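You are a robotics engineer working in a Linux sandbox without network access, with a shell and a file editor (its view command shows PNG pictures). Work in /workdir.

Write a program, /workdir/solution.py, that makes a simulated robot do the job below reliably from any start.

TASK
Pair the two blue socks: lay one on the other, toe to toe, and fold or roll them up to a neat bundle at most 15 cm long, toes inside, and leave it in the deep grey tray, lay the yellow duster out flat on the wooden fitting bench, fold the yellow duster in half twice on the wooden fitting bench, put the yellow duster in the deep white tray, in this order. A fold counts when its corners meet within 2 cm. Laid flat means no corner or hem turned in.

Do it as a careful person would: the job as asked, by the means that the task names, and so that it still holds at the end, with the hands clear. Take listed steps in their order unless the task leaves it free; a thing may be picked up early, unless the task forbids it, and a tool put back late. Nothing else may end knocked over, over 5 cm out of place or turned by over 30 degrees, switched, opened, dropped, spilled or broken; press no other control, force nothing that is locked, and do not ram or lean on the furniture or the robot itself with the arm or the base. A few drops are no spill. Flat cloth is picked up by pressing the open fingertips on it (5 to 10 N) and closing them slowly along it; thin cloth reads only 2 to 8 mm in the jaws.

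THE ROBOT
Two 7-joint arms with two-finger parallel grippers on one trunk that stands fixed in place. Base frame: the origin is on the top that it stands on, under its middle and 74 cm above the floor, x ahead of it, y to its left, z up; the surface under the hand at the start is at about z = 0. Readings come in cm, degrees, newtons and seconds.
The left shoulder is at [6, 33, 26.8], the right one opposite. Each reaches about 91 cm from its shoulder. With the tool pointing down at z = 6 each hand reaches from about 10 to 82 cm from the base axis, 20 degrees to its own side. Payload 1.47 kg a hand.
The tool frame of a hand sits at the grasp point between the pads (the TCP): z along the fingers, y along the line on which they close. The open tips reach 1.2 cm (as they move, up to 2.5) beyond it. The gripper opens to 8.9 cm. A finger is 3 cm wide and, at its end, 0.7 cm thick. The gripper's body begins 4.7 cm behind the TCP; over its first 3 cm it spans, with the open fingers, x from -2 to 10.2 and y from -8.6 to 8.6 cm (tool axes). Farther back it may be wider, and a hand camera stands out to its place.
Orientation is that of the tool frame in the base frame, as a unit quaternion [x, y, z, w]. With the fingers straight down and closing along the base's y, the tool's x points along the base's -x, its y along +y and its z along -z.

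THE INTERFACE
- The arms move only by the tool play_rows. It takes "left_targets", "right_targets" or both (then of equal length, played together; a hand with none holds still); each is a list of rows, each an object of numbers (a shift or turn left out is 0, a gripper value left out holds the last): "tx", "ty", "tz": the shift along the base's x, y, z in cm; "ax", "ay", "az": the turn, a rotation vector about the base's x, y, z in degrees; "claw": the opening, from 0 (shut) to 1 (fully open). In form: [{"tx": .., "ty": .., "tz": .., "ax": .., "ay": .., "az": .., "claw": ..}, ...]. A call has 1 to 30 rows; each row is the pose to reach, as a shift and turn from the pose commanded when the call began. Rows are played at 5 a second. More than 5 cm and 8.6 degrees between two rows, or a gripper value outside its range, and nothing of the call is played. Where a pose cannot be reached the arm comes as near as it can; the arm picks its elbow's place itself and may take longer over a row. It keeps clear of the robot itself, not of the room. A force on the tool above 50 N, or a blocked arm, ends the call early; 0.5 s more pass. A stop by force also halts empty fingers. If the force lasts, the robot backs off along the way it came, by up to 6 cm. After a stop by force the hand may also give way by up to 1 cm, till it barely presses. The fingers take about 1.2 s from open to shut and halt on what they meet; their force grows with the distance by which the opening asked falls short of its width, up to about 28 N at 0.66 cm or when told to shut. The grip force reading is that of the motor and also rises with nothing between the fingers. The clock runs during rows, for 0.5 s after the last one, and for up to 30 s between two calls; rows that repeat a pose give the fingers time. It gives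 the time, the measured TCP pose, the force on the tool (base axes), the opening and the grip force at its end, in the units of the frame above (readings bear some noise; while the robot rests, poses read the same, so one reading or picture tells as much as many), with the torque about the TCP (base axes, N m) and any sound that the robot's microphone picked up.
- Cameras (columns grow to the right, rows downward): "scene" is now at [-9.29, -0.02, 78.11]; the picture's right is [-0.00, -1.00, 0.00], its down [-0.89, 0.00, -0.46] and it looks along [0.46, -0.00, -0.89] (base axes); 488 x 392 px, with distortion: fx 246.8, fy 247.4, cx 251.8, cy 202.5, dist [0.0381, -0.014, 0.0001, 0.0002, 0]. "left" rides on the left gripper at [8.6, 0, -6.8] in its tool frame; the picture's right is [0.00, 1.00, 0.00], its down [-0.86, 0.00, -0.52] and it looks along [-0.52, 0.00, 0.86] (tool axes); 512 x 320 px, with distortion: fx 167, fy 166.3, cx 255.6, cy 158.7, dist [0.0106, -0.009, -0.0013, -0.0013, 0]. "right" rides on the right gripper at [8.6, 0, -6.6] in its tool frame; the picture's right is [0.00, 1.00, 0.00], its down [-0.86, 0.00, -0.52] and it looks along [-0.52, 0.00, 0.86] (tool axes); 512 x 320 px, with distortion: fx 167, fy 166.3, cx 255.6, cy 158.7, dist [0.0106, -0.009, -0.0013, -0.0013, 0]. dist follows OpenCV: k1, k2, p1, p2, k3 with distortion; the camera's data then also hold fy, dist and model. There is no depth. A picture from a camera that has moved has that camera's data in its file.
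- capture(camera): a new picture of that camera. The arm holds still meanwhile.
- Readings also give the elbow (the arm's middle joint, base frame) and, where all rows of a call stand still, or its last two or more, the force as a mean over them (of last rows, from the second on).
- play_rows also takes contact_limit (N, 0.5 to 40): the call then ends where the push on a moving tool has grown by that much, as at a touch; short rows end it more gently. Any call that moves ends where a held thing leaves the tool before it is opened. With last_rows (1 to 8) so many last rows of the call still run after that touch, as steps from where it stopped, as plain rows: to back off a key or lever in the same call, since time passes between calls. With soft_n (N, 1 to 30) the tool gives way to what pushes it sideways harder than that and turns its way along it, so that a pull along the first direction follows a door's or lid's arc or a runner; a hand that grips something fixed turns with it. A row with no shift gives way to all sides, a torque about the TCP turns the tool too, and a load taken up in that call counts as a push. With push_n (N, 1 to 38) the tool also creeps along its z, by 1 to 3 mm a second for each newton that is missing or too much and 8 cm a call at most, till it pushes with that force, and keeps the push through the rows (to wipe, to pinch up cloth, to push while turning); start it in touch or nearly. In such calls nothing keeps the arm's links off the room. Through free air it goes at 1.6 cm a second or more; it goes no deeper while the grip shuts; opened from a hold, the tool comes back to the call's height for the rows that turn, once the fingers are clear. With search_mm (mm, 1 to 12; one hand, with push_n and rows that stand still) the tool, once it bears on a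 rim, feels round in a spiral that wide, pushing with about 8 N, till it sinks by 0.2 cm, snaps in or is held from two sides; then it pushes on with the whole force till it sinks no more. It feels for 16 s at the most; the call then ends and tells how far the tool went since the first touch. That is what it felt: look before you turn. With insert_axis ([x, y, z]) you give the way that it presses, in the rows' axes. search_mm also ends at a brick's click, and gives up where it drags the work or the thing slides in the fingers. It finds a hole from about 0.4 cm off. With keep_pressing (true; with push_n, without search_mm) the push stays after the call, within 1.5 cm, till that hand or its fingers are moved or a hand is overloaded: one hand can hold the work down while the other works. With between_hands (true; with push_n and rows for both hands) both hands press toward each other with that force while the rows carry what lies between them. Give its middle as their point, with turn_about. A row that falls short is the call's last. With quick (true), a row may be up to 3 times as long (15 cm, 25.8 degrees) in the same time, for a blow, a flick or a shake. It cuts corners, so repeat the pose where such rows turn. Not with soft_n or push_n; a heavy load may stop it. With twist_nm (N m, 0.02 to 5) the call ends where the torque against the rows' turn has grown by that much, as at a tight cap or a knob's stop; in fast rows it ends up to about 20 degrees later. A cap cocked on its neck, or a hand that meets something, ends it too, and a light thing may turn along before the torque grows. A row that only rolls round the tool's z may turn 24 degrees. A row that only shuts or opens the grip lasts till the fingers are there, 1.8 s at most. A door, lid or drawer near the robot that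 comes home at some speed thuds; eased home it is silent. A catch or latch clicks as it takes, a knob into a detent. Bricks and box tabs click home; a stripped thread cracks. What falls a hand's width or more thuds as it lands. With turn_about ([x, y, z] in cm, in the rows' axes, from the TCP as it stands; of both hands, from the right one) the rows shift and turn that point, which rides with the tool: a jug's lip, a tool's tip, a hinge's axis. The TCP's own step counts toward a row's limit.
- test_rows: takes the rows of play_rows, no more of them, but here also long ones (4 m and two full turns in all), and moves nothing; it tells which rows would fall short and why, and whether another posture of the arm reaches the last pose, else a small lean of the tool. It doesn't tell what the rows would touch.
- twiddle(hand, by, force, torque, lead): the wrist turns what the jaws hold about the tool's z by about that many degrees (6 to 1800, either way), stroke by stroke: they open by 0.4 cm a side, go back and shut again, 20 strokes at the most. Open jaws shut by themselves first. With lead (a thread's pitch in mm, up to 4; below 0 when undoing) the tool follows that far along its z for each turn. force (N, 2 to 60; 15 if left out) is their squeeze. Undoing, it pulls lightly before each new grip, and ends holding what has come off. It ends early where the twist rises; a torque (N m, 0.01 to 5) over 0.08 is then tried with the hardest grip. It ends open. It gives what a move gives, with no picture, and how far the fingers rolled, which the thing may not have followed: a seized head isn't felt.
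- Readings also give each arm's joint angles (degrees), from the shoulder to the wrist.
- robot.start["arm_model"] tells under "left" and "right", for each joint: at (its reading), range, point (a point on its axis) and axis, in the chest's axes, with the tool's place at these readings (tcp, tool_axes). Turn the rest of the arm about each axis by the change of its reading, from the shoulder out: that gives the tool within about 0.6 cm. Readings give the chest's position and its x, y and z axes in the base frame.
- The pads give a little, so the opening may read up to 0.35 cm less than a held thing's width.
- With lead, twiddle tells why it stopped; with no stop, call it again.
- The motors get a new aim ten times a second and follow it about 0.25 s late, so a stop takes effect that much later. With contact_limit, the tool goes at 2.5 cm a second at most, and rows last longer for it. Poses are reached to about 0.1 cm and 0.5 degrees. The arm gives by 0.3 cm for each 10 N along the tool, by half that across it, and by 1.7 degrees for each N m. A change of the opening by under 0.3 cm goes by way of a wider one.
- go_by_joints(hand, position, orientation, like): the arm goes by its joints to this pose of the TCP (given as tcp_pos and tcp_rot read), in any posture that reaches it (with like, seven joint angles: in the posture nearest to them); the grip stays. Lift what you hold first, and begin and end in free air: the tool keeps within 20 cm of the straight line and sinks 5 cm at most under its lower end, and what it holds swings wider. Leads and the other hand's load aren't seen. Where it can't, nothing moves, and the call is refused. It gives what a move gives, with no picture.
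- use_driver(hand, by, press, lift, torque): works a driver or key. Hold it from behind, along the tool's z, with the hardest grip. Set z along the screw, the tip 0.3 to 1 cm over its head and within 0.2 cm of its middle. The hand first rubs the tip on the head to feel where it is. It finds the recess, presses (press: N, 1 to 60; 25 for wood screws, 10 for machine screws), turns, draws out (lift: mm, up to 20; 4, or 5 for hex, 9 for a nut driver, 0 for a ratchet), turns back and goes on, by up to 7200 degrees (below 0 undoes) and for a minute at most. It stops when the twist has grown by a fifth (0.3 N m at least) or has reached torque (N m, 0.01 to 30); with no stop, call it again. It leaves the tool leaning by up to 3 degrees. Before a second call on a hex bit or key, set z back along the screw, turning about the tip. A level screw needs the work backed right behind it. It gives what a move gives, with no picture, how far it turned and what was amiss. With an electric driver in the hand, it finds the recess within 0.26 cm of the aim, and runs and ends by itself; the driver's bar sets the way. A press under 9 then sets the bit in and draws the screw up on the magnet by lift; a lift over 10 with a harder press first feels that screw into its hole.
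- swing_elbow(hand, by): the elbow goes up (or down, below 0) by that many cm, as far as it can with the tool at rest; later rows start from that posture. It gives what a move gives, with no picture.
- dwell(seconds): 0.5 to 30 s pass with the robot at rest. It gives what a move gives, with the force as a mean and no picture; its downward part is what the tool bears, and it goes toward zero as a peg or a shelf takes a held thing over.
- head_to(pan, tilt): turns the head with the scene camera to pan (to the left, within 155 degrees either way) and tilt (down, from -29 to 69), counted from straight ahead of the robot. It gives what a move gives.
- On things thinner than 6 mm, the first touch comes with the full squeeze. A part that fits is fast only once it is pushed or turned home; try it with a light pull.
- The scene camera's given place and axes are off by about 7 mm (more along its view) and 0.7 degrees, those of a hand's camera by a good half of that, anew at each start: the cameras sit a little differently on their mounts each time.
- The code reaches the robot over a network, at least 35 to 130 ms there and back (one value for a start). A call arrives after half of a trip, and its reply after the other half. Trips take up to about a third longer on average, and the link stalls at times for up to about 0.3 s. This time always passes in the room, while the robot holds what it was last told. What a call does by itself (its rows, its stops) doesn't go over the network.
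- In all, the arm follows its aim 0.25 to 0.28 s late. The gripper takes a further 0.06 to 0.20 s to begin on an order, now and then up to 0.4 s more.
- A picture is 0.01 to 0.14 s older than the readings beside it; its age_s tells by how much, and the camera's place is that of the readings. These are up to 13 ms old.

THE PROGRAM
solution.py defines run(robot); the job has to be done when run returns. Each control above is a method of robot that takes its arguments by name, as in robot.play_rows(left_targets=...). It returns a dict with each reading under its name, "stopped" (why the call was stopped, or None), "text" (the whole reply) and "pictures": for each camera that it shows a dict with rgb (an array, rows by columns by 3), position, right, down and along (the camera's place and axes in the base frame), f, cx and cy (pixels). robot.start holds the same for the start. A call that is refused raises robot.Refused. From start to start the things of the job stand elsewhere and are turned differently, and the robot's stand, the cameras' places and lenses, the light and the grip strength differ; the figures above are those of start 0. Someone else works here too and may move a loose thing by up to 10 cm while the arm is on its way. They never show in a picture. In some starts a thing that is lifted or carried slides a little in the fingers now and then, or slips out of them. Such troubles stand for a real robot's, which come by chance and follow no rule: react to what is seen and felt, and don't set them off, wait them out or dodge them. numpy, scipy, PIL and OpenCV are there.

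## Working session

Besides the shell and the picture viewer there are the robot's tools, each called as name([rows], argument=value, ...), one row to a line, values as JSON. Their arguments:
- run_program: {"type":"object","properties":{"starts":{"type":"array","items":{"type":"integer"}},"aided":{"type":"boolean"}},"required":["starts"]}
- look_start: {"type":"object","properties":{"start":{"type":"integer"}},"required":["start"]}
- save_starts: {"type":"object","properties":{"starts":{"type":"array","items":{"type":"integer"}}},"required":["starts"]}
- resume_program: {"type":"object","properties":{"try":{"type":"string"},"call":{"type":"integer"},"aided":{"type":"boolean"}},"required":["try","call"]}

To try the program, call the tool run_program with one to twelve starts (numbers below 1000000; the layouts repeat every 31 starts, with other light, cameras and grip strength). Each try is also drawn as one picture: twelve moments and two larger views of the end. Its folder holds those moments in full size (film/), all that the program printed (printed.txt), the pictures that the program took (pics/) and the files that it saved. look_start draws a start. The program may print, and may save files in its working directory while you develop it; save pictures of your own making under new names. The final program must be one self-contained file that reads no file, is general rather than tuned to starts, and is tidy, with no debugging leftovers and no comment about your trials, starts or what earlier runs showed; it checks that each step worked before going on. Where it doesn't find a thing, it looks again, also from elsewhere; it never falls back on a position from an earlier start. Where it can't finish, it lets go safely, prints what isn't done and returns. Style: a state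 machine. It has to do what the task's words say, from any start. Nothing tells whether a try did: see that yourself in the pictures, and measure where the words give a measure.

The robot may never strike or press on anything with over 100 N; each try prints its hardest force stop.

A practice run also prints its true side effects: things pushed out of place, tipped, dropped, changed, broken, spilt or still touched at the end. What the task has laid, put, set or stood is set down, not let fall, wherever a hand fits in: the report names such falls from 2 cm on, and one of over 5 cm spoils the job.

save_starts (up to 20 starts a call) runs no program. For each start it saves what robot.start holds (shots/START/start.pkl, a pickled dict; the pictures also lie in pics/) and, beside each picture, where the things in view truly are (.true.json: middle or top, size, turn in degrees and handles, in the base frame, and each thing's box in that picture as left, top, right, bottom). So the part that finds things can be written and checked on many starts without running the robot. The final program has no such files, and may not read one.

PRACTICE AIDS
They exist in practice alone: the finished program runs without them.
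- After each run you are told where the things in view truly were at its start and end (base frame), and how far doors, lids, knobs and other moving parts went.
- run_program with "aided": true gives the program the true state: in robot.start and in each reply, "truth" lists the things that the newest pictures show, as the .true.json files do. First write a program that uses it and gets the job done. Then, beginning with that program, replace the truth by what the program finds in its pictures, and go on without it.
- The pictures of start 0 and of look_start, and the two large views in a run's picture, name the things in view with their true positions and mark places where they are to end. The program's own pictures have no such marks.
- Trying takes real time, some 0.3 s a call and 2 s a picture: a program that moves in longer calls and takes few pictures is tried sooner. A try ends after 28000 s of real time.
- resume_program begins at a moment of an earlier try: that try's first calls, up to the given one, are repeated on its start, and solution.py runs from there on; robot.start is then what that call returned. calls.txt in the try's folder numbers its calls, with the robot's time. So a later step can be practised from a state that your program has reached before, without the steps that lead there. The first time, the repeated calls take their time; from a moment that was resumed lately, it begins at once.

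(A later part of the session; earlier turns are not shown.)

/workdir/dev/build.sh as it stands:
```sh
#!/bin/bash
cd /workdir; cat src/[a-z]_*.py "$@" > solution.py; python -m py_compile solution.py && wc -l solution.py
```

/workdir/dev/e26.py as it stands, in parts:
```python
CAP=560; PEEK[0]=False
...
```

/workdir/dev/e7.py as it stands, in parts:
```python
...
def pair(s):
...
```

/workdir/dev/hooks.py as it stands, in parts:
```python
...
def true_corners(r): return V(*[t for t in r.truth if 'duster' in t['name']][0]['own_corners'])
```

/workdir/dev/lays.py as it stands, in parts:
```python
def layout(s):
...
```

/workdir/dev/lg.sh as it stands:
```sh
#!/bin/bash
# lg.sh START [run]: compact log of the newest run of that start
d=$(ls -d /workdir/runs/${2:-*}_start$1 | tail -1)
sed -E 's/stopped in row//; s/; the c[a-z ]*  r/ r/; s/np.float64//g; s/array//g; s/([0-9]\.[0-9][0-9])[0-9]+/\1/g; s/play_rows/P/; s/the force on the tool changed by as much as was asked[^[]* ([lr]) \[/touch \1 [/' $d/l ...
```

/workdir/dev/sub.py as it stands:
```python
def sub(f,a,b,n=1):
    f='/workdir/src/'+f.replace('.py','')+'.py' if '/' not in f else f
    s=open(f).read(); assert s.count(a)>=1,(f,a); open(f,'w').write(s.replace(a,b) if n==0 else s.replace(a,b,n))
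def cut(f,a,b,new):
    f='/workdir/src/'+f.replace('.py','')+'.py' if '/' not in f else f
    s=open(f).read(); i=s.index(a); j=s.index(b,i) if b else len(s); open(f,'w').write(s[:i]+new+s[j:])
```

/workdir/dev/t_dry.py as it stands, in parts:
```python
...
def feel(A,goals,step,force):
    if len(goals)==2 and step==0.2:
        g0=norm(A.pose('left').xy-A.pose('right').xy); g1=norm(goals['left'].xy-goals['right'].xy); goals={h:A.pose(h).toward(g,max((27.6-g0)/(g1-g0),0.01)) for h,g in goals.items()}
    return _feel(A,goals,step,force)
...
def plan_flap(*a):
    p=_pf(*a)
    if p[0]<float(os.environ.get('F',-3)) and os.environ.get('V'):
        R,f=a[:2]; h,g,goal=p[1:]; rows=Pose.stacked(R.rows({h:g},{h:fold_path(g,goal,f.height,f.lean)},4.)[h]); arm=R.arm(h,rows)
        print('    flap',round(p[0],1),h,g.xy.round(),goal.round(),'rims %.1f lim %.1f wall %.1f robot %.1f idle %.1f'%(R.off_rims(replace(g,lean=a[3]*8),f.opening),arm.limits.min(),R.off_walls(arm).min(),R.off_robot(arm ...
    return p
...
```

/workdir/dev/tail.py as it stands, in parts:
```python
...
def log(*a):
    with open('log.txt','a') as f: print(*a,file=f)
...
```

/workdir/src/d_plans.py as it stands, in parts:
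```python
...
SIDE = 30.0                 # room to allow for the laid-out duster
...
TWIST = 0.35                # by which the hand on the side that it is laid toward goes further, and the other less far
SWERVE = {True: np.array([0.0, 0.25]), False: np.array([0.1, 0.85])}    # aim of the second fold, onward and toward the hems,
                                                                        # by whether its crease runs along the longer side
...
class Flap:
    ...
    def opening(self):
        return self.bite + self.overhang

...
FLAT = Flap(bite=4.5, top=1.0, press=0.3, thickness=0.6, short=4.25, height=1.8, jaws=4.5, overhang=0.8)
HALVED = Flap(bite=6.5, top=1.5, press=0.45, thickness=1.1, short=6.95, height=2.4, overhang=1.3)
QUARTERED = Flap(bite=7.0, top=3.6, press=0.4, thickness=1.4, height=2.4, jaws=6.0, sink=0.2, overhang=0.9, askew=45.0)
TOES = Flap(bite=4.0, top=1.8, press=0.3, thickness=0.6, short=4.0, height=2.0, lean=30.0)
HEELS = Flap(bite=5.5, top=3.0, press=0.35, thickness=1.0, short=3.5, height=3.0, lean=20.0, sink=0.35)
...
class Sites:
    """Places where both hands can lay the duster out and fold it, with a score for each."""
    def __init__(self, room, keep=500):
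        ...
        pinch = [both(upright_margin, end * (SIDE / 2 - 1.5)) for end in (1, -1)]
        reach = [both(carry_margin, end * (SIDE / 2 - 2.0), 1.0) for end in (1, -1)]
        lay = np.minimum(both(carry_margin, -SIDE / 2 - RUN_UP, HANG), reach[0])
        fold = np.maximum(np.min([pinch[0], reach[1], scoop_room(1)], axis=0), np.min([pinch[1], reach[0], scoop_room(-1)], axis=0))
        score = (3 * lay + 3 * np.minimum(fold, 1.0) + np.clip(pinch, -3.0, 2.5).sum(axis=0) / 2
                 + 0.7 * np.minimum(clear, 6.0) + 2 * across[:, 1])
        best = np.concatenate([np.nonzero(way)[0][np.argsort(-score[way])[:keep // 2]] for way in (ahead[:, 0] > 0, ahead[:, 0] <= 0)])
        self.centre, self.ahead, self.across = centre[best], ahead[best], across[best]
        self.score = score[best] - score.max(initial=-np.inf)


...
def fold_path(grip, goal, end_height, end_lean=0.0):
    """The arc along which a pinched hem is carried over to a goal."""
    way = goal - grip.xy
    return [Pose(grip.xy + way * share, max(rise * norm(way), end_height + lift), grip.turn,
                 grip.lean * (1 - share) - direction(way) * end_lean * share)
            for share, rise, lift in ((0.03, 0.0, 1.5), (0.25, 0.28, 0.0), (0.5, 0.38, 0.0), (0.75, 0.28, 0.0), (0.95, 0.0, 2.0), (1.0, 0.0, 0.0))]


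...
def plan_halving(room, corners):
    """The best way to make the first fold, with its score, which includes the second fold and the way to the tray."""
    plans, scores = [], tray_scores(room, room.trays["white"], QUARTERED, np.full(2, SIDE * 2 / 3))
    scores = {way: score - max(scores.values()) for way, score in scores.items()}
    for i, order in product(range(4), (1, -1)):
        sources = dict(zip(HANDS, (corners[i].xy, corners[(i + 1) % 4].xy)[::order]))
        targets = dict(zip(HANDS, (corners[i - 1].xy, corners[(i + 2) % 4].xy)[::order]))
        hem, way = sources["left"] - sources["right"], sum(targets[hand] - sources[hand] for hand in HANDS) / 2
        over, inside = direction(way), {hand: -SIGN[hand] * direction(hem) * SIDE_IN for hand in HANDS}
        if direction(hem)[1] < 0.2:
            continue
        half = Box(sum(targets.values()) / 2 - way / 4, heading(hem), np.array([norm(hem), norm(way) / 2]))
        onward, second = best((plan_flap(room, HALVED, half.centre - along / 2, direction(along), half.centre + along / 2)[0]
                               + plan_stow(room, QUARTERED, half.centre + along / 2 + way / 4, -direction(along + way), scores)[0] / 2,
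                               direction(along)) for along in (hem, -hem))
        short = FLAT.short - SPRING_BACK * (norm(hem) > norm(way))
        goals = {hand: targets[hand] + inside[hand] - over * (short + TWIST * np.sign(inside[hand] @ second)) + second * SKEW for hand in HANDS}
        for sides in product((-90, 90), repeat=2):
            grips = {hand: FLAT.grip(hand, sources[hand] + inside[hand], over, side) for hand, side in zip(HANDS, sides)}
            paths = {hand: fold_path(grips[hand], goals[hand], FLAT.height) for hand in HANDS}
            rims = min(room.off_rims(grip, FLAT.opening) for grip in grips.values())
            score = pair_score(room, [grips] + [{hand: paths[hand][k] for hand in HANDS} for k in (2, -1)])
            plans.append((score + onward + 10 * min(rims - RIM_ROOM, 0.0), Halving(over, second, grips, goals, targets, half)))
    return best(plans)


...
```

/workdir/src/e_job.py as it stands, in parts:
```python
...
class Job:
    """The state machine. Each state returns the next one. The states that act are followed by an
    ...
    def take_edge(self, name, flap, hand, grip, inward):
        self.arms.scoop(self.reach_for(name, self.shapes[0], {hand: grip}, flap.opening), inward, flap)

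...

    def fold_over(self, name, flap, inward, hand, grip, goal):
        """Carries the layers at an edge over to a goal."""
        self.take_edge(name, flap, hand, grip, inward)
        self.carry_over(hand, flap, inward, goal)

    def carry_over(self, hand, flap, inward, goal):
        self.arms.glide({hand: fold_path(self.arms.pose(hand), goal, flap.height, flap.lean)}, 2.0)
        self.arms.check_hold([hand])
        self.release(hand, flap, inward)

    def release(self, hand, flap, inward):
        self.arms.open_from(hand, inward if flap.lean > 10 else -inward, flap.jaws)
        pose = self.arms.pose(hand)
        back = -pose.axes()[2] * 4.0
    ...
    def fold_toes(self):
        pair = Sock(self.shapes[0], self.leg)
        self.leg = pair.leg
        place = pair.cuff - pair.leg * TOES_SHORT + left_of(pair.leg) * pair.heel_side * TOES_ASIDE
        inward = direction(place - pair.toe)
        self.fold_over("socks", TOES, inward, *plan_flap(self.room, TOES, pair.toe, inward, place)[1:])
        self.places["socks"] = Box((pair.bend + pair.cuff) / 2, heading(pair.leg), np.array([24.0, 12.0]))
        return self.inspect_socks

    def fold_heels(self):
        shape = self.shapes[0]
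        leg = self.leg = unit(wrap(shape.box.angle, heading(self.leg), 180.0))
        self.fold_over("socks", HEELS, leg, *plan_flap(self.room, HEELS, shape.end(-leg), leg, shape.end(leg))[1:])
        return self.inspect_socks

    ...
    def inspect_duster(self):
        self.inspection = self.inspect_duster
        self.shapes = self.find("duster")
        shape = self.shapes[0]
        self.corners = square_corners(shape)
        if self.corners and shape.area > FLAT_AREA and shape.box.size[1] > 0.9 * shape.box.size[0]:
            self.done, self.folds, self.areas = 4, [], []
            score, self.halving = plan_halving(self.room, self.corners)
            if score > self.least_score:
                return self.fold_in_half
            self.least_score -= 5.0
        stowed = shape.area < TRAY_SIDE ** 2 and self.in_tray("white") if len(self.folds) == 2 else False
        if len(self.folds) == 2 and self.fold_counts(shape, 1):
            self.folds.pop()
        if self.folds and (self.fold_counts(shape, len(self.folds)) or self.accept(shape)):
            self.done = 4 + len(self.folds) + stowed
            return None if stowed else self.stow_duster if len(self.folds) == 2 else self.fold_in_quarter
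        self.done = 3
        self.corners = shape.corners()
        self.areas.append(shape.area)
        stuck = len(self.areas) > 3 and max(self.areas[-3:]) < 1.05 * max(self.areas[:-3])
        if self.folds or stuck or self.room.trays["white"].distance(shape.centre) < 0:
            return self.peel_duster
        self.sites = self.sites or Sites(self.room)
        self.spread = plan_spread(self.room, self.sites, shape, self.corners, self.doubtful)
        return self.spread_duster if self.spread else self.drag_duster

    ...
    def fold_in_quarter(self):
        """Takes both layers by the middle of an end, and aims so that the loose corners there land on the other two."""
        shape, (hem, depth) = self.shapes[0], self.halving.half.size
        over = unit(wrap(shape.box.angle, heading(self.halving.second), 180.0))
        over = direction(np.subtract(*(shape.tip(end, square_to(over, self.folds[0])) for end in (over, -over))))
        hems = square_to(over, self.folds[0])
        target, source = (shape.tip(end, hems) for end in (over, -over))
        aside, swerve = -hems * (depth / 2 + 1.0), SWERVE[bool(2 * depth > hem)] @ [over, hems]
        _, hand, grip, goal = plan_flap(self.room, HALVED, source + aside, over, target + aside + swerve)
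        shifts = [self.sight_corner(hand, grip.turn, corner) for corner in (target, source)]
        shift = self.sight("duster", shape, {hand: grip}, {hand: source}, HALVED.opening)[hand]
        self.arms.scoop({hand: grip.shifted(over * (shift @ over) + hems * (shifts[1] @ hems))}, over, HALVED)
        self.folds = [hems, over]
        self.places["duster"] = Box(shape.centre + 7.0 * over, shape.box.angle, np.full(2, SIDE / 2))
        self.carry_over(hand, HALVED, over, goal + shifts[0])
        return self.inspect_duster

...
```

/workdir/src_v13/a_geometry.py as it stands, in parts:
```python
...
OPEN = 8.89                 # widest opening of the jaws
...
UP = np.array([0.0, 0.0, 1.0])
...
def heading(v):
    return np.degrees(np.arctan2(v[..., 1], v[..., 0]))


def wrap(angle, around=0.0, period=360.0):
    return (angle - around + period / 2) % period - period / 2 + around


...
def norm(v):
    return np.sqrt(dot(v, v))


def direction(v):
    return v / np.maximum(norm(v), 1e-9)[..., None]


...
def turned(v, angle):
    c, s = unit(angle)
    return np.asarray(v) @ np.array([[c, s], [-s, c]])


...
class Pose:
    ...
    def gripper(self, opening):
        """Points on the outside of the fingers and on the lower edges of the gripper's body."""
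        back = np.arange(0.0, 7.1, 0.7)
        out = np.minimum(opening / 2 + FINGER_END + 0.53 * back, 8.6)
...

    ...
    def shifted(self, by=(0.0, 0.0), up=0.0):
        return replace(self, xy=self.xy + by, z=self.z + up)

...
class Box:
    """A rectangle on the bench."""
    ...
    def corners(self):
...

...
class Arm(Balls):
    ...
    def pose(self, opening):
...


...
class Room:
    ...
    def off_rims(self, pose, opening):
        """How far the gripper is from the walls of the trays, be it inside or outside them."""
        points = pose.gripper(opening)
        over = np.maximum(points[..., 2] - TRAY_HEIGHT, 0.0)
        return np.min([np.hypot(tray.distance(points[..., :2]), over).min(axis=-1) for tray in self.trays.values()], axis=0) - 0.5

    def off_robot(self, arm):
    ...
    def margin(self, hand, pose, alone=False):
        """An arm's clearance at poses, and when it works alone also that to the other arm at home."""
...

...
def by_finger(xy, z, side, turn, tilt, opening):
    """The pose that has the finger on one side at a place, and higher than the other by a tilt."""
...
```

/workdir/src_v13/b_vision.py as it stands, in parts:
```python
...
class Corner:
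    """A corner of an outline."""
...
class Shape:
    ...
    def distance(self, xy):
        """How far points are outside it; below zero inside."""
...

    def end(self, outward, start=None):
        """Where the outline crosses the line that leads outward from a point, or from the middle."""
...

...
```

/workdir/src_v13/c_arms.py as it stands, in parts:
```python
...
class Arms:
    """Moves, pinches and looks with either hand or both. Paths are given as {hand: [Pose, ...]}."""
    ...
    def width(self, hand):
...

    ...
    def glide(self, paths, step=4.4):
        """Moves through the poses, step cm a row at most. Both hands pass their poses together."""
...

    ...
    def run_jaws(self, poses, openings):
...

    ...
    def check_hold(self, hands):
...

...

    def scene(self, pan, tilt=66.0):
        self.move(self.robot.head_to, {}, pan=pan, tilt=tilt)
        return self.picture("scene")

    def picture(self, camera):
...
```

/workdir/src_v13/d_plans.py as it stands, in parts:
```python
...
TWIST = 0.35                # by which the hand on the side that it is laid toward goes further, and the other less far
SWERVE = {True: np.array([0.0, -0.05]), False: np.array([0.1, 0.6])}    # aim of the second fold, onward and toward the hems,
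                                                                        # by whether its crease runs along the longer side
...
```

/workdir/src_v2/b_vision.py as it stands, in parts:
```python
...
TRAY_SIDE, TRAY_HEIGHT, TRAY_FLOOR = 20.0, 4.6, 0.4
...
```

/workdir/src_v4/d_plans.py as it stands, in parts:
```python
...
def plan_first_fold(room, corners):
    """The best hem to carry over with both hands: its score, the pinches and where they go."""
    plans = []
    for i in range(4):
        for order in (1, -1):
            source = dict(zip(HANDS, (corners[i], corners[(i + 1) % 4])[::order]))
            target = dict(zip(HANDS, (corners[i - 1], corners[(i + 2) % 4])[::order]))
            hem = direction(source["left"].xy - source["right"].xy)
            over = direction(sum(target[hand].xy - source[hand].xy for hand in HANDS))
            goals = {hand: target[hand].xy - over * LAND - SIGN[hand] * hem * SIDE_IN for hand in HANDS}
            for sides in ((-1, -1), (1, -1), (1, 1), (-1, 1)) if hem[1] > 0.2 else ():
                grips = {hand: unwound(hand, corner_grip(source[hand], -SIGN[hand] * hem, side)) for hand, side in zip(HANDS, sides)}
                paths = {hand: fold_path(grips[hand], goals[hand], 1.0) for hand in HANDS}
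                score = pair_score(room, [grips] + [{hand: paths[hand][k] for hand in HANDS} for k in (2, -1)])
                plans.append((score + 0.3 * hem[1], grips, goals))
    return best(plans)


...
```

View /workdir/runs/044_start656/film.png

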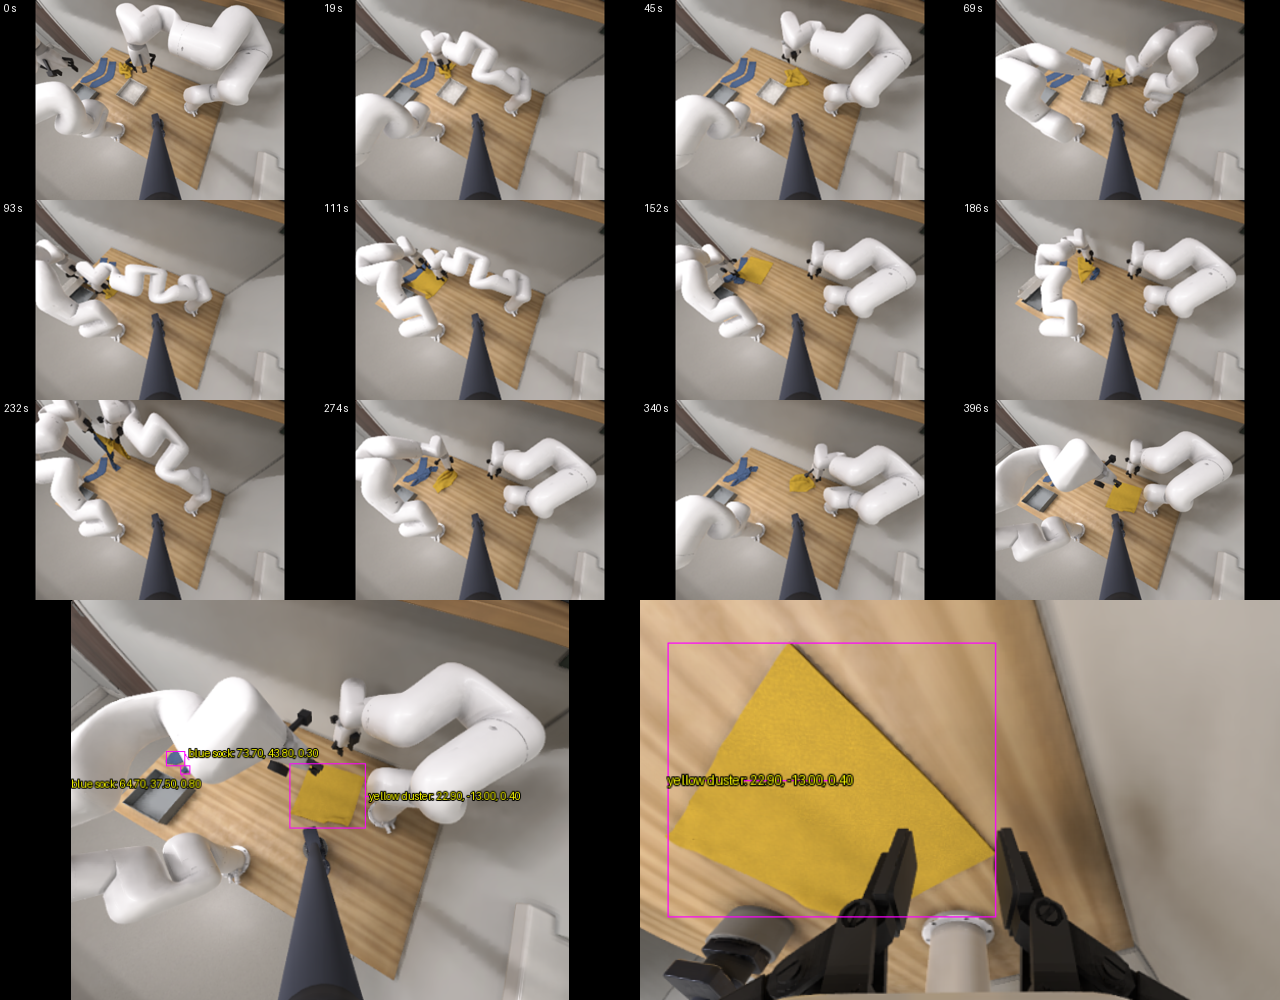

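```bash
cd /workdir; W=190 dev/lg.sh 656 044 | grep -v "T blue" | sed -n '/== spread_duster/,/SETBACK/p' | head -34; ls runs/044_start656/film; ls runs/044_start656/pics | grep png | head -14
```

```text
== spread_duster
[22] P 1 r3 t44.5   l [20.41,58.18,13.37] F[-1.0,-0.4,0.2] w3.99 g0.1 E[2,25,55] J[-61,-28,0,160,0,48,0] M[-0.03,-0.01,0.03] r [42.74,-9.78,27.57] F[-0.6,0.3,0.9] w4.05 g0.0 E[-2,-26,55] J[-
[23] go_by_joints  r4 t47.5   r [35.81,-21.76,13.42] F[-0.4,-0.1,0.6] w4.05 g0.0 E[-3,-26,54] J[-22,-30,44,154,26,51,-92] M[0.03,0.01,0.03]
     like [-26, -31, 47, 154, 28, 52, -94]
[24] go_by_joints  r4 t50.4   l [40.13,1.73,13.35] F[-0.2,0.4,-0.1] w3.99 g0.0 E[12,28,55] J[41,6,2,126,0,48,110] M[0.01,0.01,-0.01]
     like [43, 6, 0, 127, 0, 48, 110]
[25] capture  r1 t  left
     T yell [[58.1, -8.9, 1.0], [56.5, -13.9, 0.3], [34.6, -16.7, 0.5], [42.8, 2.0, 0.3]] top 3.6 open 0.51
[26] capture  r1 t  right
     T yell [[58.1, -8.9, 1.0], [56.5, -13.9, 0.3], [34.6, -16.7, 0.5], [42.8, 2.0, 0.3]] top 3.6 open 0.51
[27] P 4 r7 t52.8   l [40.42,0.92,4.23] F[-3.2,0.6,4.0] w4.38 g2.6 E[16,24,53] J[41,18,2,128,-1,34,111] M[-0.06,0.03,-0.01] r [35.71,-22.0,4.04] F[1.2,-0.3,0.0] w4.05 g0.1 E[7,-29,56] J[-31,
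[28] P 6 r7 t54.2  4 (left hand): touch l [40.5,0.92,3.83] F[-2.0,2.0,5.6] w4.48 g3.4 E[16,24,53] J[41,18,2,129,-1,32,110] M[-0.06,-0.01,-0.08]
[29] P 6 r9 t55.8  5 (right hand): touch r [35.79,-21.99,3.01] F[-0.2,1.2,2.6] w4.08 g0.2 E[9,-30,56] J[-34,-5,56,160,10,23,-79] M[0.02,-0.07,0.01]
[30] P 9 r73 t69.2   l [40.37,1.05,3.54] F[0.1,0.4,2.5] w0.94 g24.1 E[16,23,53] J[41,19,2,129,-1,33,111] M[-0.02,0.02,-0.28] r [35.93,-21.98,2.96] F[0.5,-0.4,8.7] w0.52 g20.8 E[9,-30,56] J[-
[31] P 1 r6 t70.2   l [40.28,0.63,5.33] F[-0.1,0.3,-2.1] w0.8 g24.1 E[16,24,54] J[42,16,2,128,-1,35,112] M[-0.19,-0.21,0.0] r [35.75,-21.53,5.49] F[0.5,-0.3,0.4] w0.52 g19.9 E[5,-28,56] J[-2
[32] go_by_joints  r6 t71.3   r [35.75,-21.55,5.45] F[0.3,0.4,-0.6] w0.52 g20.2 E[4,-24,55] J[-43,-19,70,158,34,34,-96] M[0.0,-0.03,0.01]
     like [-46, -22, 73, 157, 38, 35, -99]
[33] go_by_joints  r5 t72.2   r [35.74,-21.54,5.44] F[0.2,0.0,-0.3] w0.52 g20.3 E[3,-24,55] J[-45,-20,72,158,36,34,-97] M[0.02,-0.04,0.03]
     like [-47, -24, 75, 157, 41, 37, -101]
[34] P 16 r23 t76.1   l [73.57,23.27,32.2] F[0.0,0.3,-3.5] w0.77 g23.9 E[23,30,51] J[14,26,-8,74,4,60,55] M[-0.31,-0.04,-0.02] r [58.73,5.24,32.05] F[-0.3,0.3,-0.4] w0.48 g19.1 E[9,-15,50] J
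[35] go_by_joints  r6 t77.2   r [58.79,5.04,32.05] F[-0.3,0.2,0.0] w0.48 g18.9 E[10,-19,53] J[-88,-24,114,98,34,44,-38] M[-0.01,0.01,0.06]
     like [-88, -24, 114, 98, 34, 44, -37]
[36] P 4 r8 t78.8   l [79.18,26.88,32.12] F[-0.3,-0.7,-2.8] w0.77 g24.0 E[27,30,48] J[10,34,-7,64,5,56,48] M[-0.32,-0.01,0.02] r [63.52,10.32,32.25] F[0.2,0.4,0.1] w0.48 g19.2 E[20,-14,45] J
[37] P 28 r12 t81.5  10 (right hand): touch l [80.21,27.97,32.01] F[-2.1,-1.0,-2.5] w0.71 g24.1 E[27,31,48] J[8,35,-7,63,6,54,46] M[-0.31,0.0,-0.04] r [62.31,9.3,32.25] F[0.9,1.0,-0.5] w0.48
[38] P 1 r4 t82.3   l [80.02,28.07,32.06] F[-1.1,-0.5,-3.7] w0.71 g24.0 E[27,31,47] J[8,36,-8,61,5,57,47] M[-0.31,-0.04,-0.04] r [62.55,9.36,32.36] F[1.3,0.8,-0.4] w0.48 g20.0 E[19,-14,46] J
[39] P 20 r40 t86.9   l [58.43,51.01,5.12] F[10.1,-7.7,18.2] w1.82 g23.8 E[25,37,49] J[-8,29,-12,109,6,41,22] M[0.52,0.9,0.16] r [39.27,33.25,3.38] F[0.3,-0.3,0.0] w0.48 g19.9 E[13,-5,32] J[
SETBACK the left hand fell short
== spread_duster
[48] P 1 r2 t102.1   l [53.09,28.13,35.53] F[0.3,-0.5,0.3] w4.01 g0.1 E[8,33,56] J[14,-7,-3,107,-12,74,59] M[0.01,0.01,0.02] r [34.01,-25.5,13.34] F[-0.3,1.0,0.8] w4.03 g0.1 E[-5,-25,53] J[-
[49] go_by_joints  r3 t104.7   l [71.85,35.2,13.52] F[0.3,0.0,0.3] w4.01 g0.0 E[30,34,45] J[-1,43,-1,71,1,66,43] M[0.01,0.0,0.01]
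     like [-2, 43, 0, 70, 0, 67, 43]
[50] go_by_joints  r4 t107.0   r [51.94,-6.86,13.42] F[-0.6,0.3,0.0] w4.03 g0.0 E[12,-15,50] J[-95,-34,116,109,35,60,-34] M[0.03,-0.04,0.01]
     like [-95, -33, 117, 109, 34, 59, -33]
[51] go_by_joints  r3 t108.9   r [53.13,18.28,13.33] F[-0.5,-0.3,-0.8] w4.03 g0.1 E[21,-10,38] J[-118,-59,146,48,29,79,-2] M[0.0,0.03,0.0]
00_0s.png
01_19s.png
02_45s.png
03_69s.png
04_93s.png
05_111s.png
06_152s.png
07_186s.png
08_232s.png
09_274s.png
10_340s.png
11_396s.png
000_left.png
000_right.png
000_scene.png
005_left.png
011_right.png
025_right.png
027_right.png
033_left.png
034_right.png
062_left.png
068_left.png
069_right.png
087_left.png
090_left.png
```

```bash
cd /workdir; python - <<'E'
exec(open('/workdir/dev/sub.py').read())
sub('a_geometry','''        """How far the gripper is from the walls of the trays, be it inside or outside them."""
        points = pose.gripper(opening)
        over = np.maximum(points[..., 2] - TRAY_HEIGHT, 0.0)
        return np.min([np.hypot(tray.distance(points[..., :2]), over).min(axis=-1) for tray in self.trays.values()], axis=0) - 0.5
''','''        """How far the gripper is from the walls of the trays, with both fingers inside or both outside them."""
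        points = pose.gripper(opening)
        over = points[..., 2] - TRAY_HEIGHT
        asides = (tray.distance(points[..., :2]) * np.sign(tray.distance(pose.xy))[..., None] for tray in self.trays.values())
        return np.min([np.where(over > 0, np.hypot(aside, over), aside).min(axis=-1) for aside in asides], axis=0) - 0.5
''')
E
grep -n "off_rims" src/*.py | wc -l; grep -B8 "SEEN \[(812" runs/044_start656/log.txt | grep "T yell" | tail -1;  grep -B8 "SEEN \[(785" runs/044_start656/log.txt | grep "T yell" | tail -1; cat dev/v_sites.py | head -30; grep -n "class Corner" -A22 src/b_vision.py; grep -n "def square_corners" -A22 src/b_vision.py
```

```text
9
     T yell [[88.8, 28.1, 0.3], [72.2, 6.6, 0.3], [48.9, 24.1, 0.4], [65.9, 43.9, 5.2]] top 5.2 open 0.99
     T yell [[26.1, -32.7, 0.3], [42.9, -10.5, 0.3], [19.1, 6.6, 0.7], [8.2, -16.9, 0.5]] top 1.8 open 0.97
exec(open('/workdir/dev/t1.py').read()); exec(open('/workdir/dev/lays.py').read())
import time
ims=[]
for s in range(31):
    R=layout(s); im,px=draw(R); t=time.time(); S=Sites(R); t=time.time()-t
    out=[]
    for way,col in((S.ahead[:,0]>0,(255,0,0)),(S.ahead[:,0]<=0,(0,0,255))):
        if not way.any(): continue
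        i=np.nonzero(way)[0][S.score[way].argmax()]; b=Box(S.centre[i],heading(S.ahead[i]),np.array([28.5,28.5]))
        cv2.polylines(im,[px(b.corners())],True,col,3); cv2.arrowedLine(im,tuple(px(S.centre[i]-20*S.ahead[i])),tuple(px(S.centre[i]+10*S.ahead[i])),col,3)
        cs=[Corner(p,direction(b.centre-p),90,(30,30),0,0) for p in b.corners()]
        out.append(f'{S.score[i]:.1f}/{plan_halving(R,cs)[0]:.1f}')
    cv2.putText(im,f'{s} '+' '.join(out),(5,30),0,1.0,(0,0,0),2); print(s,round(t,1),len(S.score),end='; ')
    ims.append(cv2.resize(im,None,fx=.5,fy=.5,interpolation=cv2.INTER_AREA))
tile(ims,7)
148:class Corner:
149-    """A corner of an outline."""
150-    xy: np.ndarray
151-    inward: np.ndarray      # along its bisector
152-    angle: float
153-    legs: tuple             # how far the outline runs straight before and after it
154-    blunt: float            # how far the outline stays from the point
155-    index: int
156-
157-    def quality(self):
158-        """Near 1 for a sharp right angle with straight sides, as a cloth's own corner has."""
159-        sides = np.clip(np.array(self.legs) / 6.0, 0.0, 1.0) ** 0.7
160-        return float(np.exp(-((self.angle - 88) / 20) ** 2 - (max(self.blunt - 0.3, 0.0) / 0.45) ** 2) * sides.prod())
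161-
162-
163-class Shape:
164-    """A patch of cloth as seen from above."""
165-    SPACING = 0.2           # of the outline's points
166-    SPAN = 9                # points to either side over which an angle is taken
167-
168-    def __init__(self, grid, mask, seen):
169-        self.grid, self.mask, self.seen = grid, ndimage.binary_fill_holes(mask), seen
170-        self.points = grid.points[self.mask]
268:def square_corners(shape):
269-    """The corners, in order, of a patch that has four square corners and straight sides; else None."""
270-    corners = sorted(sorted(shape.corners(), key=Corner.quality)[-4:], key=lambda corner: corner.index)
271-    if not shape.whole or len(corners) < 4 or min(corner.quality() for corner in corners) < 0.45:
272-        return None
273-    points = np.array([corner.xy for corner in corners])
274-    sides = np.roll(points, -1, axis=0) - points
275-    dents = cross(direction(sides)[:, None], shape.outline - points[:, None]).min(axis=0)
276-    return corners if np.abs(dents).max() < 1.3 else None
277-
278-
279-class Sock:
280-    """The middle line of a sock, or of two that lie on each other: from the toe by the bend to the cuff."""
281-
282-    def __init__(self, shape, toward_cuff=None):
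283-        self.shape, box = shape, shape.box
284-        along, across = box.local(shape.points).T
285-        marks = np.linspace(-1, 1, 15) * max(box.size[0] / 2 - 5.0, 1.0)
286-        slices = [across[np.abs(along - mark) < 0.5] for mark in marks]
287-        line = box.centre + turned(np.c_[marks, [piece.mean() for piece in slices]], box.angle)
288-        halves = fit_line(line[5::-1]), fit_line(line[-6:])
289-        self.bend = meet(*halves) if abs(cross(halves[0][1], halves[1][1])) > 0.4 else line[7]
290-        ends = []
```

```bash
cd /workdir; dev/build.sh; cat dev/t1.py | head; cat > dev/t_l5.py <<'E'
exec(open('/workdir/dev/t1.py').read()); exec(open('/workdir/dev/lays.py').read())
import time,sys
for s in map(int,sys.argv[1:]):
    R=layout(s); S=Sites(R); seen=[]
    for i in np.argsort(-S.score):
        if any(norm(S.centre[i]-c)<5 and abs(wrap(heading(S.ahead[i])-a))<20 for c,a in seen): continue
        seen.append((S.centre[i],heading(S.ahead[i])))
        b=Box(S.centre[i],heading(S.ahead[i]),np.array([28.5,28.5])); t=time.time()
        cs=[Corner(p,direction(b.centre-p),90,(30,30),0,0) for p in b.corners()]
        sc,p=plan_halving(R,cs)
        print(s,S.centre[i],round(float(heading(S.ahead[i]))),'site %.1f halving %.1f'%(S.score[i],sc),'over',round(float(heading(p.over))),'%.1fs'%(time.time()-t))
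        if len(seen)>(13 if s==5 else 2): break
E
python dev/t_l5.py 5 3 10 12 21 24 25 27 28
```

```text
2098 solution.py
import sys,json,glob; 
src=''.join(open(f).read() for f in sorted(glob.glob('/workdir/src/[a-y]_*.py'))); exec(src)
np.set_printoptions(precision=2,suppress=True,linewidth=160)
def loadv(f):
    p=json.load(open(f[:-4]+'.json')); p['rgb']=cv2.imread(f)[:,:,::-1].copy(); return View(p)
def top(view,centre,half=20,z=0.3,cell=0.1):
    g=Grid(centre,half,cell); c,seen=view.from_above(g,z); im=np.clip(c-4,0,255).astype(np.uint8)[::-1,::-1].copy()
    im[~seen[::-1,::-1]]//=2
    n=im.shape[0]-1
    px=lambda p:(int(round(n-(p[1]-g.origin[1])/cell)),int(round(n-(p[0]-g.origin[0])/cell)))
5 [68. 21.] -53 site 0.0 halving -36.5 over -53 0.6s
5 [ 26. -13.] 150 site -0.1 halving -15.3 over 60 0.5s
5 [68. 27.] -38 site -1.6 halving -29.8 over -38 0.6s
5 [58. 31.] 135 site -2.2 halving -1.5 over 135 0.6s
5 [ 24. -13.] -15 site -3.6 halving -28.5 over 75 0.6s
5 [62. 31.] -38 site -3.9 halving -6.8 over -38 0.6s
5 [64. 27.] 135 site -4.0 halving -9.8 over -45 0.6s
5 [70. 29.] -15 site -4.6 halving -34.8 over -15 0.6s
5 [62. 25.] -53 site -7.2 halving -3.5 over -53 0.6s
5 [ 26. -17.] -38 site -8.5 halving -20.4 over 52 0.6s
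5 [66. 31.] 158 site -8.9 halving -8.9 over -23 0.6s
5 [ 22. -13.] 128 site -9.2 halving -34.0 over 38 0.6s
5 [60. 31.] -60 site -9.5 halving -5.7 over 120 0.6s
5 [ 30. -17.] 135 site -13.5 halving -11.1 over 45 0.6s
3 [54. 19.] -15 site 0.0 halving -0.1 over 165 0.5s
3 [54. 21.] -45 site -0.4 halving -0.5 over 135 0.5s
3 [50. 19.] 180 site -1.2 halving -0.0 over 180 0.3s
10 [52. 13.] -38 site 0.0 halving -0.0 over 142 0.6s
10 [38.  3.] -15 site -0.0 halving -0.2 over -15 0.5s
10 [56. 19.] -30 site -0.2 halving -0.0 over 150 0.5s
12 [36. -1.] -15 site 0.0 halving -0.2 over -15 0.5s
12 [54. 15.] -38 site -0.2 halving -0.0 over 142 0.6s
12 [40.  5.] 7 site -0.4 halving -0.1 over 7 0.3s
21 [56. 21.] -38 site 0.0 halving -0.0 over 142 0.6s
21 [54. 17.] -8 site -0.4 halving -0.0 over 172 0.3s
21 [54. 19.] -60 site -1.0 halving -0.9 over 30 0.5s
24 [58. 21.] -22 site 0.0 halving -0.0 over 158 0.6s
24 [64. 19.] -45 site -2.9 halving -7.1 over -45 0.6s
24 [66. 25.] -38 site -3.0 halving -9.1 over -38 0.6s
25 [38.  3.] -15 site 0.0 halving -0.2 over -15 0.6s
25 [52. 13.] -38 site -0.0 halving -0.0 over 142 0.6s
25 [56. 17.] -30 site -0.3 halving -0.0 over 150 0.7s
27 [46. 11.] 7 site 0.0 halving -0.1 over -172 0.4s
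27 [52. 15.] -30 site -0.3 halving -0.1 over 150 0.6s
27 [42.  7.] 0 site -0.6 halving -0.1 over 180 0.3s
28 [36. -1.] -15 site 0.0 halving -0.2 over -15 0.6s
28 [38.  1.] 7 site -0.6 halving -0.1 over 7 0.3s
28 [52.  9.] -45 site -0.8 halving -0.1 over 135 0.6s
```

```bash
cd /workdir; python - <<'E'
exec(open('/workdir/dev/sub.py').read())
sub('d_plans','''        self.score = score[best] - score.max(initial=-np.inf)
''','''        score = score[best] + self.folding_scores(room, score[best])
        self.score = score - score.max(initial=-np.inf)

    def folding_scores(self, room, promise):
        """How well the folds can be made at each site. They are planned for the most promising ones, each of which stands for those near it."""
        scores, nearest = np.zeros(len(promise)), np.full(len(promise), np.inf)
        for _ in range(min(len(promise), 24)):
            i = np.argmax(promise + 10 * np.minimum(nearest, 3.5))
            apart = norm(self.centre - self.centre[i]) + 12 * norm(self.ahead - self.ahead[i])
            square = Box(self.centre[i], heading(self.ahead[i]), np.full(2, SIDE - 1.5))
            scores[apart < nearest] = min(plan_halving(room, square.corners())[0] + 1.0, 0.0)
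            nearest = np.minimum(nearest, apart)
        return scores
''')
sub('d_plans',"(corners[i].xy, corners[(i + 1) % 4].xy)[::order]","(corners[i], corners[(i + 1) % 4])[::order]")
sub('d_plans',"(corners[i - 1].xy, corners[(i + 2) % 4].xy)[::order]","(corners[i - 1], corners[(i + 2) % 4])[::order]")
sub('e_job',"plan_halving(self.room, self.corners)","plan_halving(self.room, [corner.xy for corner in self.corners])")
E
sed -i 's/cs=\[Corner(p,direction(b.centre-p),90,(30,30),0,0) for p in b.corners()\]/cs=b.corners()/' dev/t_l5.py dev/v_sites.py; time python dev/t_l5.py 5 24 2 0
python - <<'E'
import cv2,numpy as np
a=[cv2.imread(f'/workdir/runs/044_start652/pics/{n}.png') for n in('107_right','117_right','121_right','126_left')]
cv2.imwrite('/workdir/view/a.png',np.vstack([np.hstack(a[:2]),np.hstack(a[2:])]))
E
```

```text
5 [58. 33.] 135 site 0.0 halving -2.0 over 135 0.5s
5 [64. 29.] -38 site -6.6 halving -7.4 over -38 0.6s
5 [64. 31.] 150 site -6.8 halving -5.7 over -30 0.6s
5 [64. 23.] -53 site -9.0 halving -8.3 over -53 0.6s
5 [ 26. -13.] 150 site -12.0 halving -15.3 over 60 0.5s
5 [60. 31.] -60 site -13.4 halving -5.7 over 120 0.6s
5 [66. 31.] -15 site -13.4 halving -6.2 over -15 0.6s
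5 [62. 37.] 128 site -13.9 halving -13.9 over 128 0.6s
5 [64. 25.] 128 site -15.3 halving -12.4 over -53 0.6s
5 [ 26. -13.] -30 site -17.3 halving -15.3 over 60 0.6s
5 [68. 27.] 150 site -19.5 halving -19.1 over -30 0.6s
5 [ 22. -13.] 128 site -20.3 halving -34.0 over 38 0.6s
5 [64. 31.] 128 site -20.4 halving -18.2 over 128 0.6s
5 [68. 33.] -38 site -24.6 halving -30.1 over 142 0.6s
24 [58. 21.] -22 site 0.0 halving -0.0 over 158 0.6s
24 [60. 25.] 0 site -3.1 halving -0.8 over 0 0.4s
24 [64. 25.] -30 site -3.2 halving -0.4 over -30 0.7s
2 [42. 31.] -8 site 0.0 halving -0.1 over 172 0.4s
2 [40. 21.] -22 site -0.1 halving -0.1 over 158 0.6s
2 [38. 13.] -45 site -0.6 halving -0.2 over -135 0.6s
0 [ 44. -29.] 7 site 0.0 halving -0.1 over 7 0.4s
0 [ 46. -23.] 7 site 0.0 halving -0.1 over 7 0.4s
0 [ 40. -23.] 23 site -0.1 halving -0.1 over -158 0.6s
real	1m11.668s
user	1m10.999s
sys	0m0.759s
```

View /workdir/view/a.png

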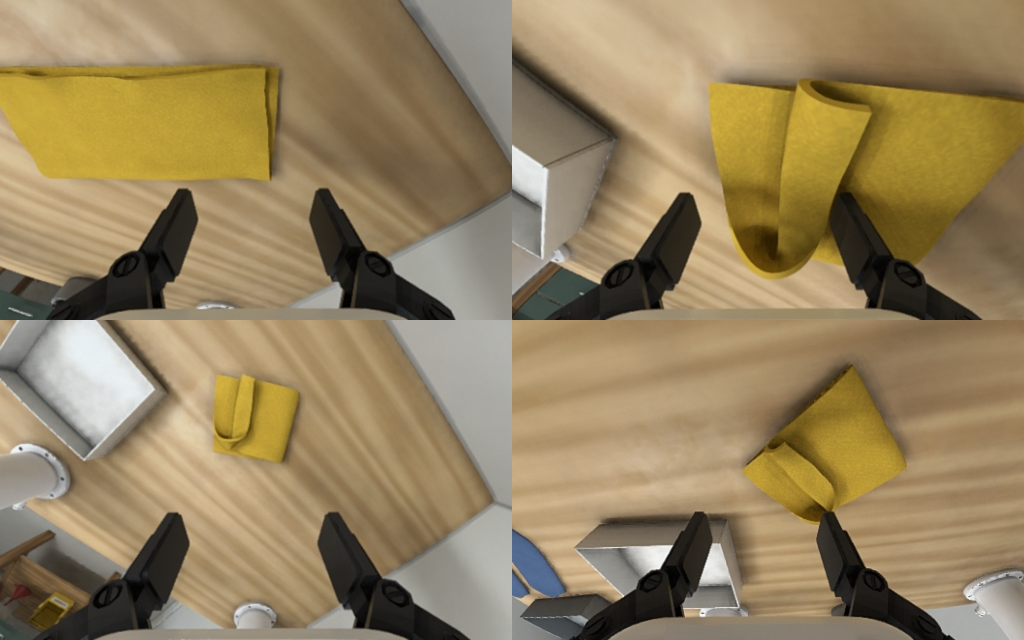

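```bash
cd /workdir; python - <<'E'
exec(open('/workdir/dev/sub.py').read())
sub('c_arms','''    def scene(self, pan''','''    def unroll(self, hand, onward):
        """Sets carried layers down on the others and lets their edge unroll: the finger behind it stays while
        the other opens wide, and then brushes over it in case the top layer has stayed curled."""
        self.feel({hand: replace(self.pose(hand), z=0.8)}, 0.3, 3.5)
        down, now = self.pose(hand), self.width(hand)

        def pose(ahead, up, width):
            behind = down.xy + onward * (ahead - now / 2)
            return by_finger(behind, down.z + up, -onward, down.turn, -min((width - now) / 3.0, 1.0) * tilt, width)

        for wide, tilt in product((OPEN - 0.1, 7.5, 6.0, 4.5), (10.0, 0.0)):
            if min(self.room.off_rims(pose(0.0, 0.0, wide), wide), self.room.margin(hand, pose(0.0, 0.0, wide), alone=True)) > 0:
                break
        steps = [*((0.0, 0.0, width) for width in np.linspace(now, wide, 13)), (0.0, 0.0, wide), (0.0, 0.6, wide),
                 *((wide - width, 1.1, width) for width in np.linspace(wide, 4.0, 7)), (wide - 4.0, 1.1, 4.0)]
        self.run_jaws({hand: [pose(*step) for step in steps]}, [width for *_, width in steps])
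        self.glide({hand: [self.pose(hand).shifted(up=3.0), replace(self.pose(hand).shifted(up=8.0), lean=np.zeros(2))]}, 2.0)

    def scene(self, pan''')
sub('e_job','''    def fold_over(self, name, flap, inward, hand, grip, goal):
        """Carries the layers at an edge over to a goal."""
        self.take_edge(name, flap, hand, grip, inward)
        self.carry_over(hand, flap, inward, goal)

    def carry_over(self, hand, flap, inward, goal):
        self.arms.glide({hand: fold_path(self.arms.pose(hand), goal, flap.height, flap.lean)}, 2.0)
        self.arms.check_hold([hand])
        self.release(hand, flap, inward)

    def release(self, hand, flap, inward):
        self.arms.open_from(hand, inward if flap.lean > 10 else -inward, flap.jaws)
''','''    def carry_over(self, hand, flap, goal):
        self.arms.glide({hand: fold_path(self.arms.pose(hand), goal, flap.height, flap.lean)}, 2.0)
        self.arms.check_hold([hand])

    def fold_socks(self, flap, edge, inward, place):
        """Takes the socks by an edge and lays it over to a place."""
        _, hand, grip, goal = plan_flap(self.room, flap, edge, inward, place)
        self.take_edge("socks", flap, hand, grip, inward)
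        self.carry_over(hand, flap, goal)
        self.arms.open_from(hand, inward, flap.jaws)
''')
sub('e_job','''self.fold_over("socks", TOES, inward, *plan_flap(self.room, TOES, pair.toe, inward, place)[1:])''','''self.fold_socks(TOES, pair.toe, inward, place)''')
sub('e_job','''self.fold_over("socks", HEELS, leg, *plan_flap(self.room, HEELS, shape.end(-leg), leg, shape.end(leg))[1:])''','''self.fold_socks(HEELS, shape.end(-leg), leg, shape.end(leg))''')
sub('e_job','''        self.carry_over(hand, HALVED, over, goal + shifts[0])
''','''        self.carry_over(hand, HALVED, goal + shifts[0])
        self.arms.unroll(hand, over)
''')
sub('d_plans',"short=6.95, height=2.4,","short=6.95, height=3.2,")
sub('d_plans',"False: np.array([0.1, 0.6])" if False else "False: np.array([0.1, 0.85])","False: np.array([0.3, 0.6])")
E
grep -n "^OPEN\|^TRAY_HEIGHT" src/*.py
cat > dev/pat.py <<'E'
BACK=0.; UP=0.; WIDE=6.
def layers(J,h,tag):
    J.arms.picture(h); c=true_corners(ROBOT[0])[J.order]; u,v=FR[0]; e=c[1:,:2]-c[0,:2]; f=lambda a:','.join('%.1f'%x for x in a); top=[t for t in ROBOT[0].truth if 'duster' in t['name']][0]['top_z']
    log('PAT',tag,'m%.1f'%norm(c[:,None,:2]-c[:,:2]).max(),'u',f(e@u),'v',f(e@v),'z',f(c[:,2]),'top',top,'L1',f((c[0,:2]-FR[1])@np.array([u,v]).T))
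FR=[None,None]; JOB=[None]; _of=Arms.open_from
def open_from(A,hand,lying,jaws):
    J=JOB[0]
    if J is None: return _of(A,hand,lying,jaws)
    v,u=J.folds; FR[0]=[turned(x,heading(-lying)-heading(u+v)) for x in(u,v)]
    if BACK or UP: A.glide({hand:[A.pose(hand).shifted(lying*BACK,UP)]},0.5)
    p=A.pose(hand); FR[1]=p.xy; log('PAT at release F%.1f w%.2f'%(A.force(hand)[2],A.width(hand)))
    _of(A,hand,lying,jaws); A.glide({hand:[A.pose(hand).shifted(up=4.)]},2.); layers(J,hand,f'free b{BACK} up{UP}')
    for off,force in ((3.,3.5),(0.,6.)):
        g=replace(p.shifted(-lying*off),z=5.5); A.opening[hand]=1.5; A.glide({hand:[g,g,g]},2.)
        A.feel({hand:replace(g,z=0.8)},0.4,force); z=A.pose(hand).z; A.glide({hand:[replace(g,z=6.)]},2.); layers(J,hand,f'pat{off} z{z:.1f}')
Arms.open_from=open_from
_stow=Job.stow
def stow(J,name,*a):
    JOB[0]=J if name=='duster' else None
    return _stow(J,name,*a)
Job.stow=stow
ROBOT=[None]; _main=main
def main(r): ROBOT[0]=r; _main(r)
E
python - <<'E'
S=[682,686,689,690,691,693,697,700,701,702,708,713]
print([s%31 for s in S])
V=[{},dict(BACK=1.5),dict(UP=1.5)]
open('/workdir/dev/plan.txt','w').write(repr({s:dict(DUSTER=1,CAP=300,**V[i%3]) for i,s in enumerate(S)}))
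E
dev/build.sh dev/tail.py dev/hooks.py dev/lab.py dev/e26.py dev/pat.py; cat dev/t_dry.py | head -40
```

```text
src/a_geometry.py:20:OPEN = 8.89                 # widest opening of the jaws
[0, 4, 7, 8, 9, 11, 15, 18, 19, 20, 26, 0]
2300 solution.py
exec(open('/workdir/dev/fake.py').read())
import time,traceback
shift_since=lambda *a:np.zeros(2); tray_gone=lambda *a:False
def poly(P):
    g=Grid(P.mean(0),30.,0.1); m=np.zeros(g.points.shape[:2],np.uint8); cv2.fillPoly(m,[((P-g.origin)/0.1).round().astype(np.int32)[:,::-1]],1); return Shape(g,m>0,np.ones_like(m,bool))
def things(l,name):
    out={}
    for k in [l]+[x for x in map(int,os.listdir('/workdir/shots')) if x%31==l and x!=l]:
        for c in('scene','left','right'):
            for t in json.load(open(f'/workdir/shots/{k}/pics/000_{c}.true.json'))['things']:
                if name in t['name']: out[tuple(np.round(np.array(t['centre'][:2])/2))]=np.array(t['own_corners'])[:,:2]
    return list(out.values())
def fit(A,B):
    a,b=A.mean(0),B.mean(0); U,_,V=np.linalg.svd((A-a).T@(B-b)); return lambda P:(P-a)@(U@V)+b
v=pv(views(0,'*inspect_socks0*','028')[0]); S0=cloth_in(v,is_blue,v.position[:2],half=45.); T0=things(0,'sock')[0]; S0=min(S0,key=lambda s:norm(s.centre-T0.mean(0)))
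if os.environ.get('SW'): Room.best_swivel=lambda s,h:float(os.environ['SW'])*(h=='right')
_clear=Arms.clear
def clear(A,hand,Q,alone):
    ok=_clear(A,hand,Q,alone); who=sys._getframe(1).f_code.co_name
    if not ok.all() and os.environ.get('V') and (who!='safe_rows' or not ok[0]):
        a=Arm.at_joints(hand,Q); g=A.room.off_walls(a); d=g-np.minimum(A.room.off_walls(A.arm(hand))-.2,-.6); i,b=np.unravel_index(d.argmin(),d.shape); gap=a.gap(A.arm(OTHER[hand]))
        P=Arm.at_joints(hand,Q[i]).pose(0.)
        print('   ',who,[sys._getframe(k).f_code.co_name for k in range(2,6)][-3:],hand,f'rows{len(Q)} first{ok.argmin()} worst{i} ball{b} {g[i,b]:.1f} nominal{A.room.off_walls(A.room.arm(hand,P))[b]:.1f} other{gap.min():.1f} sw{A.arm(hand).swivel():.0f}>{a.swivel()[i]:.0f}',A.joints(hand)[:4].round(),Q[i,:4].round(),P.xy.round(),round(P.z),P.lean.round(),"O",A.pose(OTHER[hand]).xy.round(),A.joints(OTHER[hand]).round(),A.room.arm(hand,P).gap(A.room.idle[OTHER[hand]]).round(1),round(A.pose(hand).roll(hand)))
    return ok
Arms.clear=clear
_se=Arms.set_elbow
def se(A,h,w): n=A.robot.swings; _se(A,h,w); A.robot.elbows=getattr(A.robot,'elbows',0)+A.robot.swings-n
Arms.set_elbow=se
_feel=Arms.feel
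def feel(A,goals,step,force):
    if len(goals)==2 and step==0.2:
        g0=norm(A.pose('left').xy-A.pose('right').xy); g1=norm(goals['left'].xy-goals['right'].xy); goals={h:A.pose(h).toward(g,max((27.6-g0)/(g1-g0),0.01)) for h,g in goals.items()}
    return _feel(A,goals,step,force)
Arms.feel=feel
_pf=plan_flap
def plan_flap(*a):
    p=_pf(*a)
    if p[0]<float(os.environ.get('F',-3)) and os.environ.get('V'):
        R,f=a[:2]; h,g,goal=p[1:]; rows=Pose.stacked(R.rows({h:g},{h:fold_path(g,goal,f.height,f.lean)},4.)[h]); arm=R.arm(h,rows)
        print('    flap',round(p[0],1),h,g.xy.round(),goal.round(),'rims %.1f lim %.1f wall %.1f robot %.1f idle %.1f'%(R.off_rims(replace(g,lean=a[3]*8),f.opening),arm.limits.min(),R.off_walls(arm).min(),R.off_robot(arm).min(),arm.gap(R.idle[OTHER[h]]).min()),R.home['right'].xy.round(),R.home['right'].swivel)
```

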